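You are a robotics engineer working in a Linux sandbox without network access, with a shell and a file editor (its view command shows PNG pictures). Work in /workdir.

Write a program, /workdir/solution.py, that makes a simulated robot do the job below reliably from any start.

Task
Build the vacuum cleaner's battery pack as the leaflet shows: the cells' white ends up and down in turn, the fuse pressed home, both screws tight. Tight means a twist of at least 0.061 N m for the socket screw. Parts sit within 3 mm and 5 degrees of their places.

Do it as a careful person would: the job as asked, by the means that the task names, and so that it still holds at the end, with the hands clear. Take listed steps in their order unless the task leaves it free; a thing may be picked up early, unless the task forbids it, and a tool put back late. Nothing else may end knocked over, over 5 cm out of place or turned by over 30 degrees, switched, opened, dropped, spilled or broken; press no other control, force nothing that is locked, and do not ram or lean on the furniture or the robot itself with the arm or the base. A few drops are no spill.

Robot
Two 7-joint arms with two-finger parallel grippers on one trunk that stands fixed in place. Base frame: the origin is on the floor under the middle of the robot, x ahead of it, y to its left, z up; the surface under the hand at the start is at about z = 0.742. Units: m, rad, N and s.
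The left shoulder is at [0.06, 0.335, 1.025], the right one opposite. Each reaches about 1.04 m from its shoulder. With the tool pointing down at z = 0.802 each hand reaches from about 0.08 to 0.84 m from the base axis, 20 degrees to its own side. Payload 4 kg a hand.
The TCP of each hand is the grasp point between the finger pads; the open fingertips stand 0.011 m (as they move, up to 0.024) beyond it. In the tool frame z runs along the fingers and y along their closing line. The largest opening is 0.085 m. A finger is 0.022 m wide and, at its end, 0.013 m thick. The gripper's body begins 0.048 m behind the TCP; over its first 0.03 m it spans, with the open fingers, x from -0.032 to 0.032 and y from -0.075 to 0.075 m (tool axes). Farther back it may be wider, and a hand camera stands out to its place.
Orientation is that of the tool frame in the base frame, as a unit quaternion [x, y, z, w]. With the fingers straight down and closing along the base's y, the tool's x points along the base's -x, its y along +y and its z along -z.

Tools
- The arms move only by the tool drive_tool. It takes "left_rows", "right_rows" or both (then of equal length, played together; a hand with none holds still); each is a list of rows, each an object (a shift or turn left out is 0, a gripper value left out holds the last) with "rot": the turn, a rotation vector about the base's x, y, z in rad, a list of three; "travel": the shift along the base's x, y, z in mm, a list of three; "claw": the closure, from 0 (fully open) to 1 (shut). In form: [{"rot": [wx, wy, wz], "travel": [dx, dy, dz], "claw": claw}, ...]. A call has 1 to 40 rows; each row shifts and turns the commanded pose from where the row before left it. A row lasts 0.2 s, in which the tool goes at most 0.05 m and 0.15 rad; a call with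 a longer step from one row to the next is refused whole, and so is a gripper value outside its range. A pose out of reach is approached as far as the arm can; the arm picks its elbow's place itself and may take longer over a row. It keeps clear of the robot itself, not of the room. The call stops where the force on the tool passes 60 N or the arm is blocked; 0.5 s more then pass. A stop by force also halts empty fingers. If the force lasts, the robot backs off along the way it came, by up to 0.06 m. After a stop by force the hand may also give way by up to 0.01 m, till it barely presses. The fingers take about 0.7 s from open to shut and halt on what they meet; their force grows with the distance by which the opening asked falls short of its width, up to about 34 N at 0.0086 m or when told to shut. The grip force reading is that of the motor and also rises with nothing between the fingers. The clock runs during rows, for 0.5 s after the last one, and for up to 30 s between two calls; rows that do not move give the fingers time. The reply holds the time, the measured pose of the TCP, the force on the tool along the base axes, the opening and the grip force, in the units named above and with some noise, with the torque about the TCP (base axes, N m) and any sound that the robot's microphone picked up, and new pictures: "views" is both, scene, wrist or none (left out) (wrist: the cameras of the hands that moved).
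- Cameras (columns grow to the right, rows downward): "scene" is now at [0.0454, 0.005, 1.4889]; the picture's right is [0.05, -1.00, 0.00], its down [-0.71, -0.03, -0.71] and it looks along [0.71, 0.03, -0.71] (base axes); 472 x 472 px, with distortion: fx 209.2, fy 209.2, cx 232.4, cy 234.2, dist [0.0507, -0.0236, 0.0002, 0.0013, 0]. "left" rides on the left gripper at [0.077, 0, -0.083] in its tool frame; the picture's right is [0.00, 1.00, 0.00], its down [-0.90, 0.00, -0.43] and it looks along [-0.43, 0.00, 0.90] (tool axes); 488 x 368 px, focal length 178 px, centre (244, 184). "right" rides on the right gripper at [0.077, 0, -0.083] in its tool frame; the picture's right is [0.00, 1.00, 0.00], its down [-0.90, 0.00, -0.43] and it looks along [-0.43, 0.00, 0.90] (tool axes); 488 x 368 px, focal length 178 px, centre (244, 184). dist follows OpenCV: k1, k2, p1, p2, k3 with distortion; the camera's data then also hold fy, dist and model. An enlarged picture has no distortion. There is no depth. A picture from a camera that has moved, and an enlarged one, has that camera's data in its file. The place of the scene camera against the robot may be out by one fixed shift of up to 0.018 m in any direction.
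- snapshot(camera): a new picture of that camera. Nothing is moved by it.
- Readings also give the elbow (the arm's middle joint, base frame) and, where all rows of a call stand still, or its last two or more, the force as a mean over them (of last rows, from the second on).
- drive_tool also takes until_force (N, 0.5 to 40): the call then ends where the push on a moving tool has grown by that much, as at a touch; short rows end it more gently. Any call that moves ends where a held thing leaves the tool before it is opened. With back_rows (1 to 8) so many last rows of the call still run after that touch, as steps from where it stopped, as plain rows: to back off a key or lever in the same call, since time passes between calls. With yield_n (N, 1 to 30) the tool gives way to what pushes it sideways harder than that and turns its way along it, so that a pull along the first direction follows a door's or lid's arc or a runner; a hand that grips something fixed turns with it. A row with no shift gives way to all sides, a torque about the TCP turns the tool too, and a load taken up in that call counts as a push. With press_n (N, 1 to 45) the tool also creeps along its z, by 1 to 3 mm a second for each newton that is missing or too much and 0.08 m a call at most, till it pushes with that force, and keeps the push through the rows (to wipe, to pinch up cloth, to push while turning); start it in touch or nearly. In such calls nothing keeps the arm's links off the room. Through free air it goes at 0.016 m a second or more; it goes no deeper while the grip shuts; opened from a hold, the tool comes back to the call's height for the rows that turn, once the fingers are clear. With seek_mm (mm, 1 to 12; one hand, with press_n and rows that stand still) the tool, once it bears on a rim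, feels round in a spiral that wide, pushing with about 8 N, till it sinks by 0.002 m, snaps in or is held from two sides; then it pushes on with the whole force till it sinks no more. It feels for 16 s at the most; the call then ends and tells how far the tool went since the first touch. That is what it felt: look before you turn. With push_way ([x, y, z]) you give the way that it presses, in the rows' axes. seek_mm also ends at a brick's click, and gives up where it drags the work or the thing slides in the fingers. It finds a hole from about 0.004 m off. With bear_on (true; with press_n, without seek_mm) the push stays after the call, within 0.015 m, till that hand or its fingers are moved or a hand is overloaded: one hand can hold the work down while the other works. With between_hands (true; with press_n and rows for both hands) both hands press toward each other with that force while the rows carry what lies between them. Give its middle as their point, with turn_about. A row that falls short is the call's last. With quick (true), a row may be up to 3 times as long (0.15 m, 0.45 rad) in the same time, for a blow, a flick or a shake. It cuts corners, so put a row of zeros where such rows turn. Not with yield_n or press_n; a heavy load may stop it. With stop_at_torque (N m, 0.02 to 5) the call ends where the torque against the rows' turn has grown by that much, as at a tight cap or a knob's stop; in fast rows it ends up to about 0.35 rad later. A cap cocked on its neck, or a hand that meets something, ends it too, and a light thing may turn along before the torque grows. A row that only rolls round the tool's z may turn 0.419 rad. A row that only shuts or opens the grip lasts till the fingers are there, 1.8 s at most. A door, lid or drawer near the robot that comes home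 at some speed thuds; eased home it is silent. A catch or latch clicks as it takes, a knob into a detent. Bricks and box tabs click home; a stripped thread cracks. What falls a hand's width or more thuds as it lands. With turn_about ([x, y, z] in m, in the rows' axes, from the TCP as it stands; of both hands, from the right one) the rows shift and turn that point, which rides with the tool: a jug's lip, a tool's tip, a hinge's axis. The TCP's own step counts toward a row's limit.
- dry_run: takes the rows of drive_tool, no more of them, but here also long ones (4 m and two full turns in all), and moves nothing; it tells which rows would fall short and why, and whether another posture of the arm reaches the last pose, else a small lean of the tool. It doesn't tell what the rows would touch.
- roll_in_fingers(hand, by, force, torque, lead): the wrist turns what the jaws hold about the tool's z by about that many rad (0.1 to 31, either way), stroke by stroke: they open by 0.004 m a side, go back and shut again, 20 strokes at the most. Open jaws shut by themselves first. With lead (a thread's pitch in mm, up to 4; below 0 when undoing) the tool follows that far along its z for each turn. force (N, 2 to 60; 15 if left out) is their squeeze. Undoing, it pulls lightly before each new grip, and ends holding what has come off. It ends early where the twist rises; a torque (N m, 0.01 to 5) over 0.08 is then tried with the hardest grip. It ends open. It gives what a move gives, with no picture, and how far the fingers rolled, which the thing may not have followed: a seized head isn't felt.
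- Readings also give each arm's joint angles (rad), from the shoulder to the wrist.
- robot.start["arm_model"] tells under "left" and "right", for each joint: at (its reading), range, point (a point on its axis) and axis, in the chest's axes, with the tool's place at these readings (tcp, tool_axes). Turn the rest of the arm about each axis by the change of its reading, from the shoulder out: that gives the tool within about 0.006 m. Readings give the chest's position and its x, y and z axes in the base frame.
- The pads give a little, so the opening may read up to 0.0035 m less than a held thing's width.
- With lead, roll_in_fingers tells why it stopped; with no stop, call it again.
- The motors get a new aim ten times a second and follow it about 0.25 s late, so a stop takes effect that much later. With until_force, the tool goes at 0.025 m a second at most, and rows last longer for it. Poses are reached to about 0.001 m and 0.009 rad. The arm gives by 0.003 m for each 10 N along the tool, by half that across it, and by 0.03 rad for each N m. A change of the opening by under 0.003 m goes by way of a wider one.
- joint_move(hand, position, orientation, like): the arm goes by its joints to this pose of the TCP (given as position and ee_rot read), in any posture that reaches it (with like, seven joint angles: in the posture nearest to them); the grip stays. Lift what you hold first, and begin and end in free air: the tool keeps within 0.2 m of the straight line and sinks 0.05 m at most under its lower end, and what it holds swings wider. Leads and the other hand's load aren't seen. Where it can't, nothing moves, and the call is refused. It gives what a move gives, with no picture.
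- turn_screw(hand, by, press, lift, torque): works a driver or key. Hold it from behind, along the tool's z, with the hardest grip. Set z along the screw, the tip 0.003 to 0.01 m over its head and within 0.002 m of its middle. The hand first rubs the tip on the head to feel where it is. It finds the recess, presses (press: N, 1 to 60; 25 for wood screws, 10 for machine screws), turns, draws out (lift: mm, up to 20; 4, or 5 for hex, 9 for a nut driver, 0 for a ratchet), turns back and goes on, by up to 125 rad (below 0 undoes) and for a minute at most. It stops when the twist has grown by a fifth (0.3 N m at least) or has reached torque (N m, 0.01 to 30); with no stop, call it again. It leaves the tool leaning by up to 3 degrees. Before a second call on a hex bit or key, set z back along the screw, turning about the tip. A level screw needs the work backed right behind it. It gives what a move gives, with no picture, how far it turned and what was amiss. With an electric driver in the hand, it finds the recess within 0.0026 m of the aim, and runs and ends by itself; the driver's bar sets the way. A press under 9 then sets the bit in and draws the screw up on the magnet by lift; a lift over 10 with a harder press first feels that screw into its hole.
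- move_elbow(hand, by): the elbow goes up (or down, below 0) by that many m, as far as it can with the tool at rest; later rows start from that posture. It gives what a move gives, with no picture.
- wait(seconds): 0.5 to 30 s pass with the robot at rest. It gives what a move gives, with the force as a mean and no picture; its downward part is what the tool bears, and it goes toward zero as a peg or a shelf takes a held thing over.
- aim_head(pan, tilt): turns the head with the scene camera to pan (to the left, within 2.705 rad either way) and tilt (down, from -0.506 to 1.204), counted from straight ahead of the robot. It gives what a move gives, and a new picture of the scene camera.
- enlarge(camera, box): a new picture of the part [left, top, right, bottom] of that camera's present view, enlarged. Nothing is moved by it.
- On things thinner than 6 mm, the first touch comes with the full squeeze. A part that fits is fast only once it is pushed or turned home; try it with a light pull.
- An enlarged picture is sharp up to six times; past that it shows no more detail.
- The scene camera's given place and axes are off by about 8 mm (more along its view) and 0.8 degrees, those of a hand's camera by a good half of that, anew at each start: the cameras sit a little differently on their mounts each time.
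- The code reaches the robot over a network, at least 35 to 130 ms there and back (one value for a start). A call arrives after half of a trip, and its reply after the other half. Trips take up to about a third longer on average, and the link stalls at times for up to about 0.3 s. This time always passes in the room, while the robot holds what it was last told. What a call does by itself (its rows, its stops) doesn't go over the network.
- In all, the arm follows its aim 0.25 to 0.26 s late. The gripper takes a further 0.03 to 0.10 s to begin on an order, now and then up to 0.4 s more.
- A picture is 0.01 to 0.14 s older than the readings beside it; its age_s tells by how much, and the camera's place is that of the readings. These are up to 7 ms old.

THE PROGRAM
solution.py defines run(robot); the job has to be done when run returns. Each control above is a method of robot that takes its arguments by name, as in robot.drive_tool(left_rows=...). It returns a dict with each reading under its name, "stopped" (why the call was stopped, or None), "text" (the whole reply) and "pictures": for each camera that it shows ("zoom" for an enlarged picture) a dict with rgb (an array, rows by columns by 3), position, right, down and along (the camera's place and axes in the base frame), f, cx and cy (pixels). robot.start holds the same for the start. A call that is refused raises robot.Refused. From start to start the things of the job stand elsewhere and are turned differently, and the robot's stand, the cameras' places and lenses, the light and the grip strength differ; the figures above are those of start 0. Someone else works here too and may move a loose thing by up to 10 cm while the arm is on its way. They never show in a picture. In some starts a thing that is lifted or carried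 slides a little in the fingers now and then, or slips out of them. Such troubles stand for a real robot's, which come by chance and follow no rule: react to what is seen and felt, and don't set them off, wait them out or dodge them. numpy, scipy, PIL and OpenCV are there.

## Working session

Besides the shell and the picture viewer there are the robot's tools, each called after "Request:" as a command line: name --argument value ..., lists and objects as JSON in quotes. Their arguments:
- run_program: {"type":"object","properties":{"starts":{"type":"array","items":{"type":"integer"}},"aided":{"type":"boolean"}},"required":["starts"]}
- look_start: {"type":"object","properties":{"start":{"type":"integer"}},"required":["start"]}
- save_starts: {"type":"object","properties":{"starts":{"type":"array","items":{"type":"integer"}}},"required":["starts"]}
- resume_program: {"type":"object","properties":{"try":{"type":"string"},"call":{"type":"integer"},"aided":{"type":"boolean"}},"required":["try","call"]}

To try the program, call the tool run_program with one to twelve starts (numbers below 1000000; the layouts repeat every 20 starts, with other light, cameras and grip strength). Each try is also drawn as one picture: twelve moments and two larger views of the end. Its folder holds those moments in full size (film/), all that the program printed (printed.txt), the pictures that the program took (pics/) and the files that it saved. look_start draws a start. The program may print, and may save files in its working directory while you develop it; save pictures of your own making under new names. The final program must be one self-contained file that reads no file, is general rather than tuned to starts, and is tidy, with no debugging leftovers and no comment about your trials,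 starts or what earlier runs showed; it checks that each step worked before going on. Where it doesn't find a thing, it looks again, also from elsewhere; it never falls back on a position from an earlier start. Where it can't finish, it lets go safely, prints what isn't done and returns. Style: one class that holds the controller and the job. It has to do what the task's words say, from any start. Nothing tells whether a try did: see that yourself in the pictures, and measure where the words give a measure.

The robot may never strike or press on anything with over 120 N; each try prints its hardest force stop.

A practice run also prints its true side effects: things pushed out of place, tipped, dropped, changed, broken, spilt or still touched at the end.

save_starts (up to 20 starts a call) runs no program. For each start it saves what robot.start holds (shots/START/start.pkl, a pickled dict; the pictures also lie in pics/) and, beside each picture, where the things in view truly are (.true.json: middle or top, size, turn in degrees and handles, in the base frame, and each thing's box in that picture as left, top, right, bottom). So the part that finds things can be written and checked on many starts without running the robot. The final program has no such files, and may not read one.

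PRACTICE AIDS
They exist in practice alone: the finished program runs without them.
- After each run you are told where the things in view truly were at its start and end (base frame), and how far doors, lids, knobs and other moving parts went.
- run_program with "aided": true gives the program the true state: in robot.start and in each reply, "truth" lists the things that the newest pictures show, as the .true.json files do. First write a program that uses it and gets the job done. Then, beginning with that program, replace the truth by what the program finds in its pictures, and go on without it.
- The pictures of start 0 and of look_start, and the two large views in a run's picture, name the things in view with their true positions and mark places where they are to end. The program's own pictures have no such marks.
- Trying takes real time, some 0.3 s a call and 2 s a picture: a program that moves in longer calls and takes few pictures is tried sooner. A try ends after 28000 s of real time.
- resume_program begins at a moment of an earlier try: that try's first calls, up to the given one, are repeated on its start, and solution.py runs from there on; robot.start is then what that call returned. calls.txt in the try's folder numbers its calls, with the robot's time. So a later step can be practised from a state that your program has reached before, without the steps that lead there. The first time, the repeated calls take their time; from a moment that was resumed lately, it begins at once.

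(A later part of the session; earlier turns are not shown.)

View /workdir/tmp/a.png

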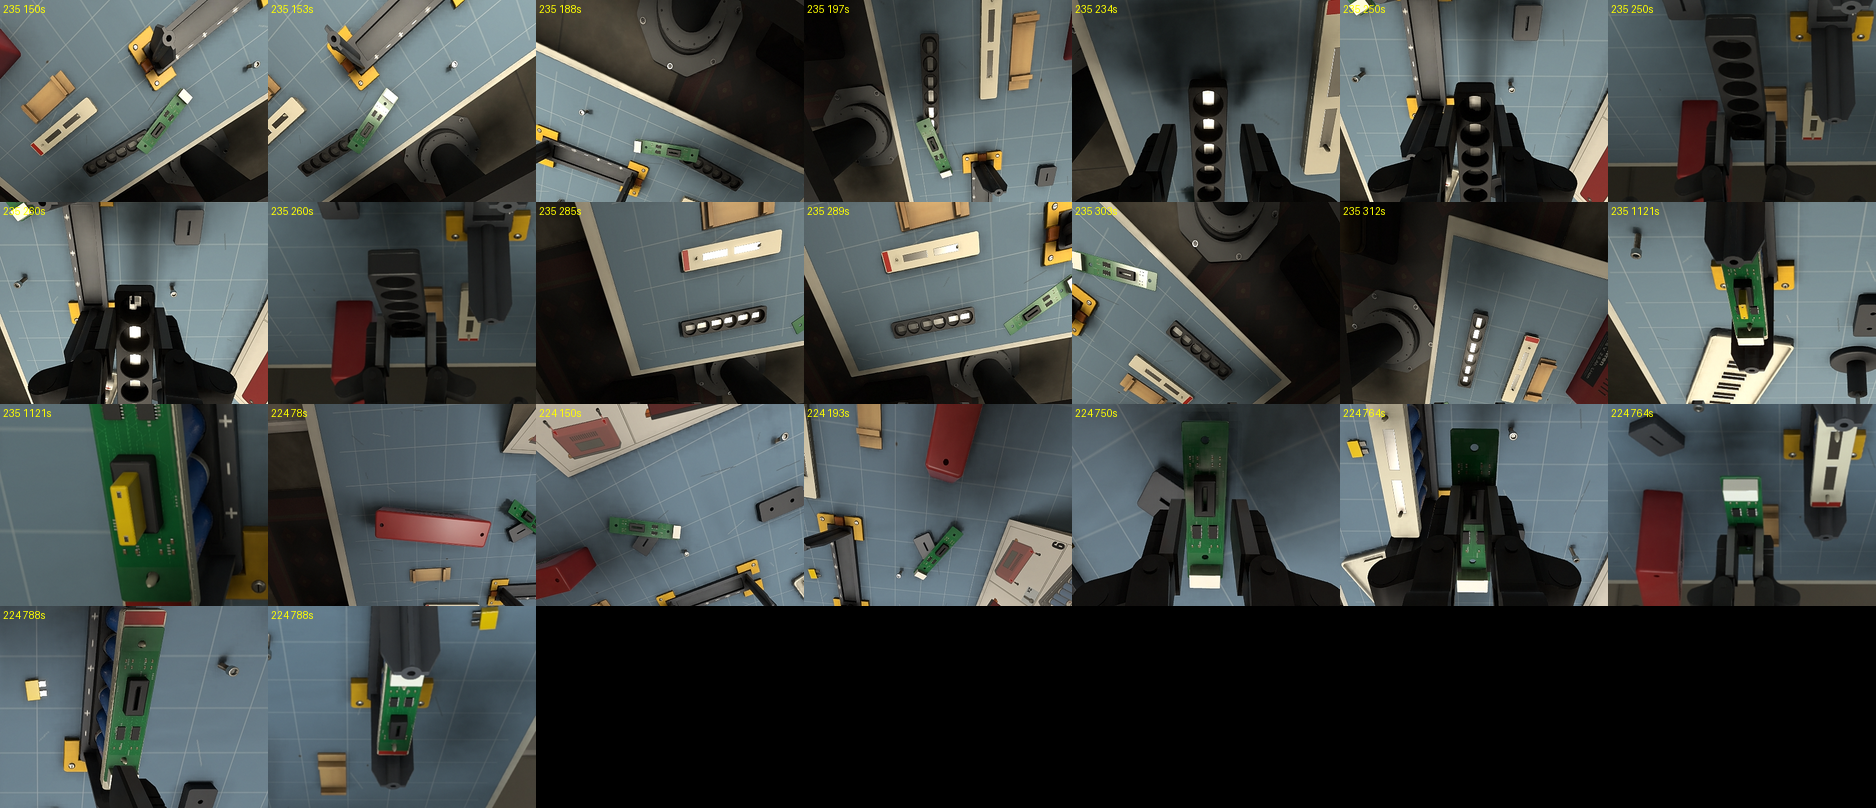

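```bash
cd /workdir; md5sum solution.py runs/04[234]_start*/solution.py | awk '{print $1}' | sort | uniq -c; grep -n "open(\|truth\|pickle\|OPTS" solution.py; grep -c "^class " solution.py
```

```text
     13 816bd18841a79f6ba3f90ffbe99a274d
1
```

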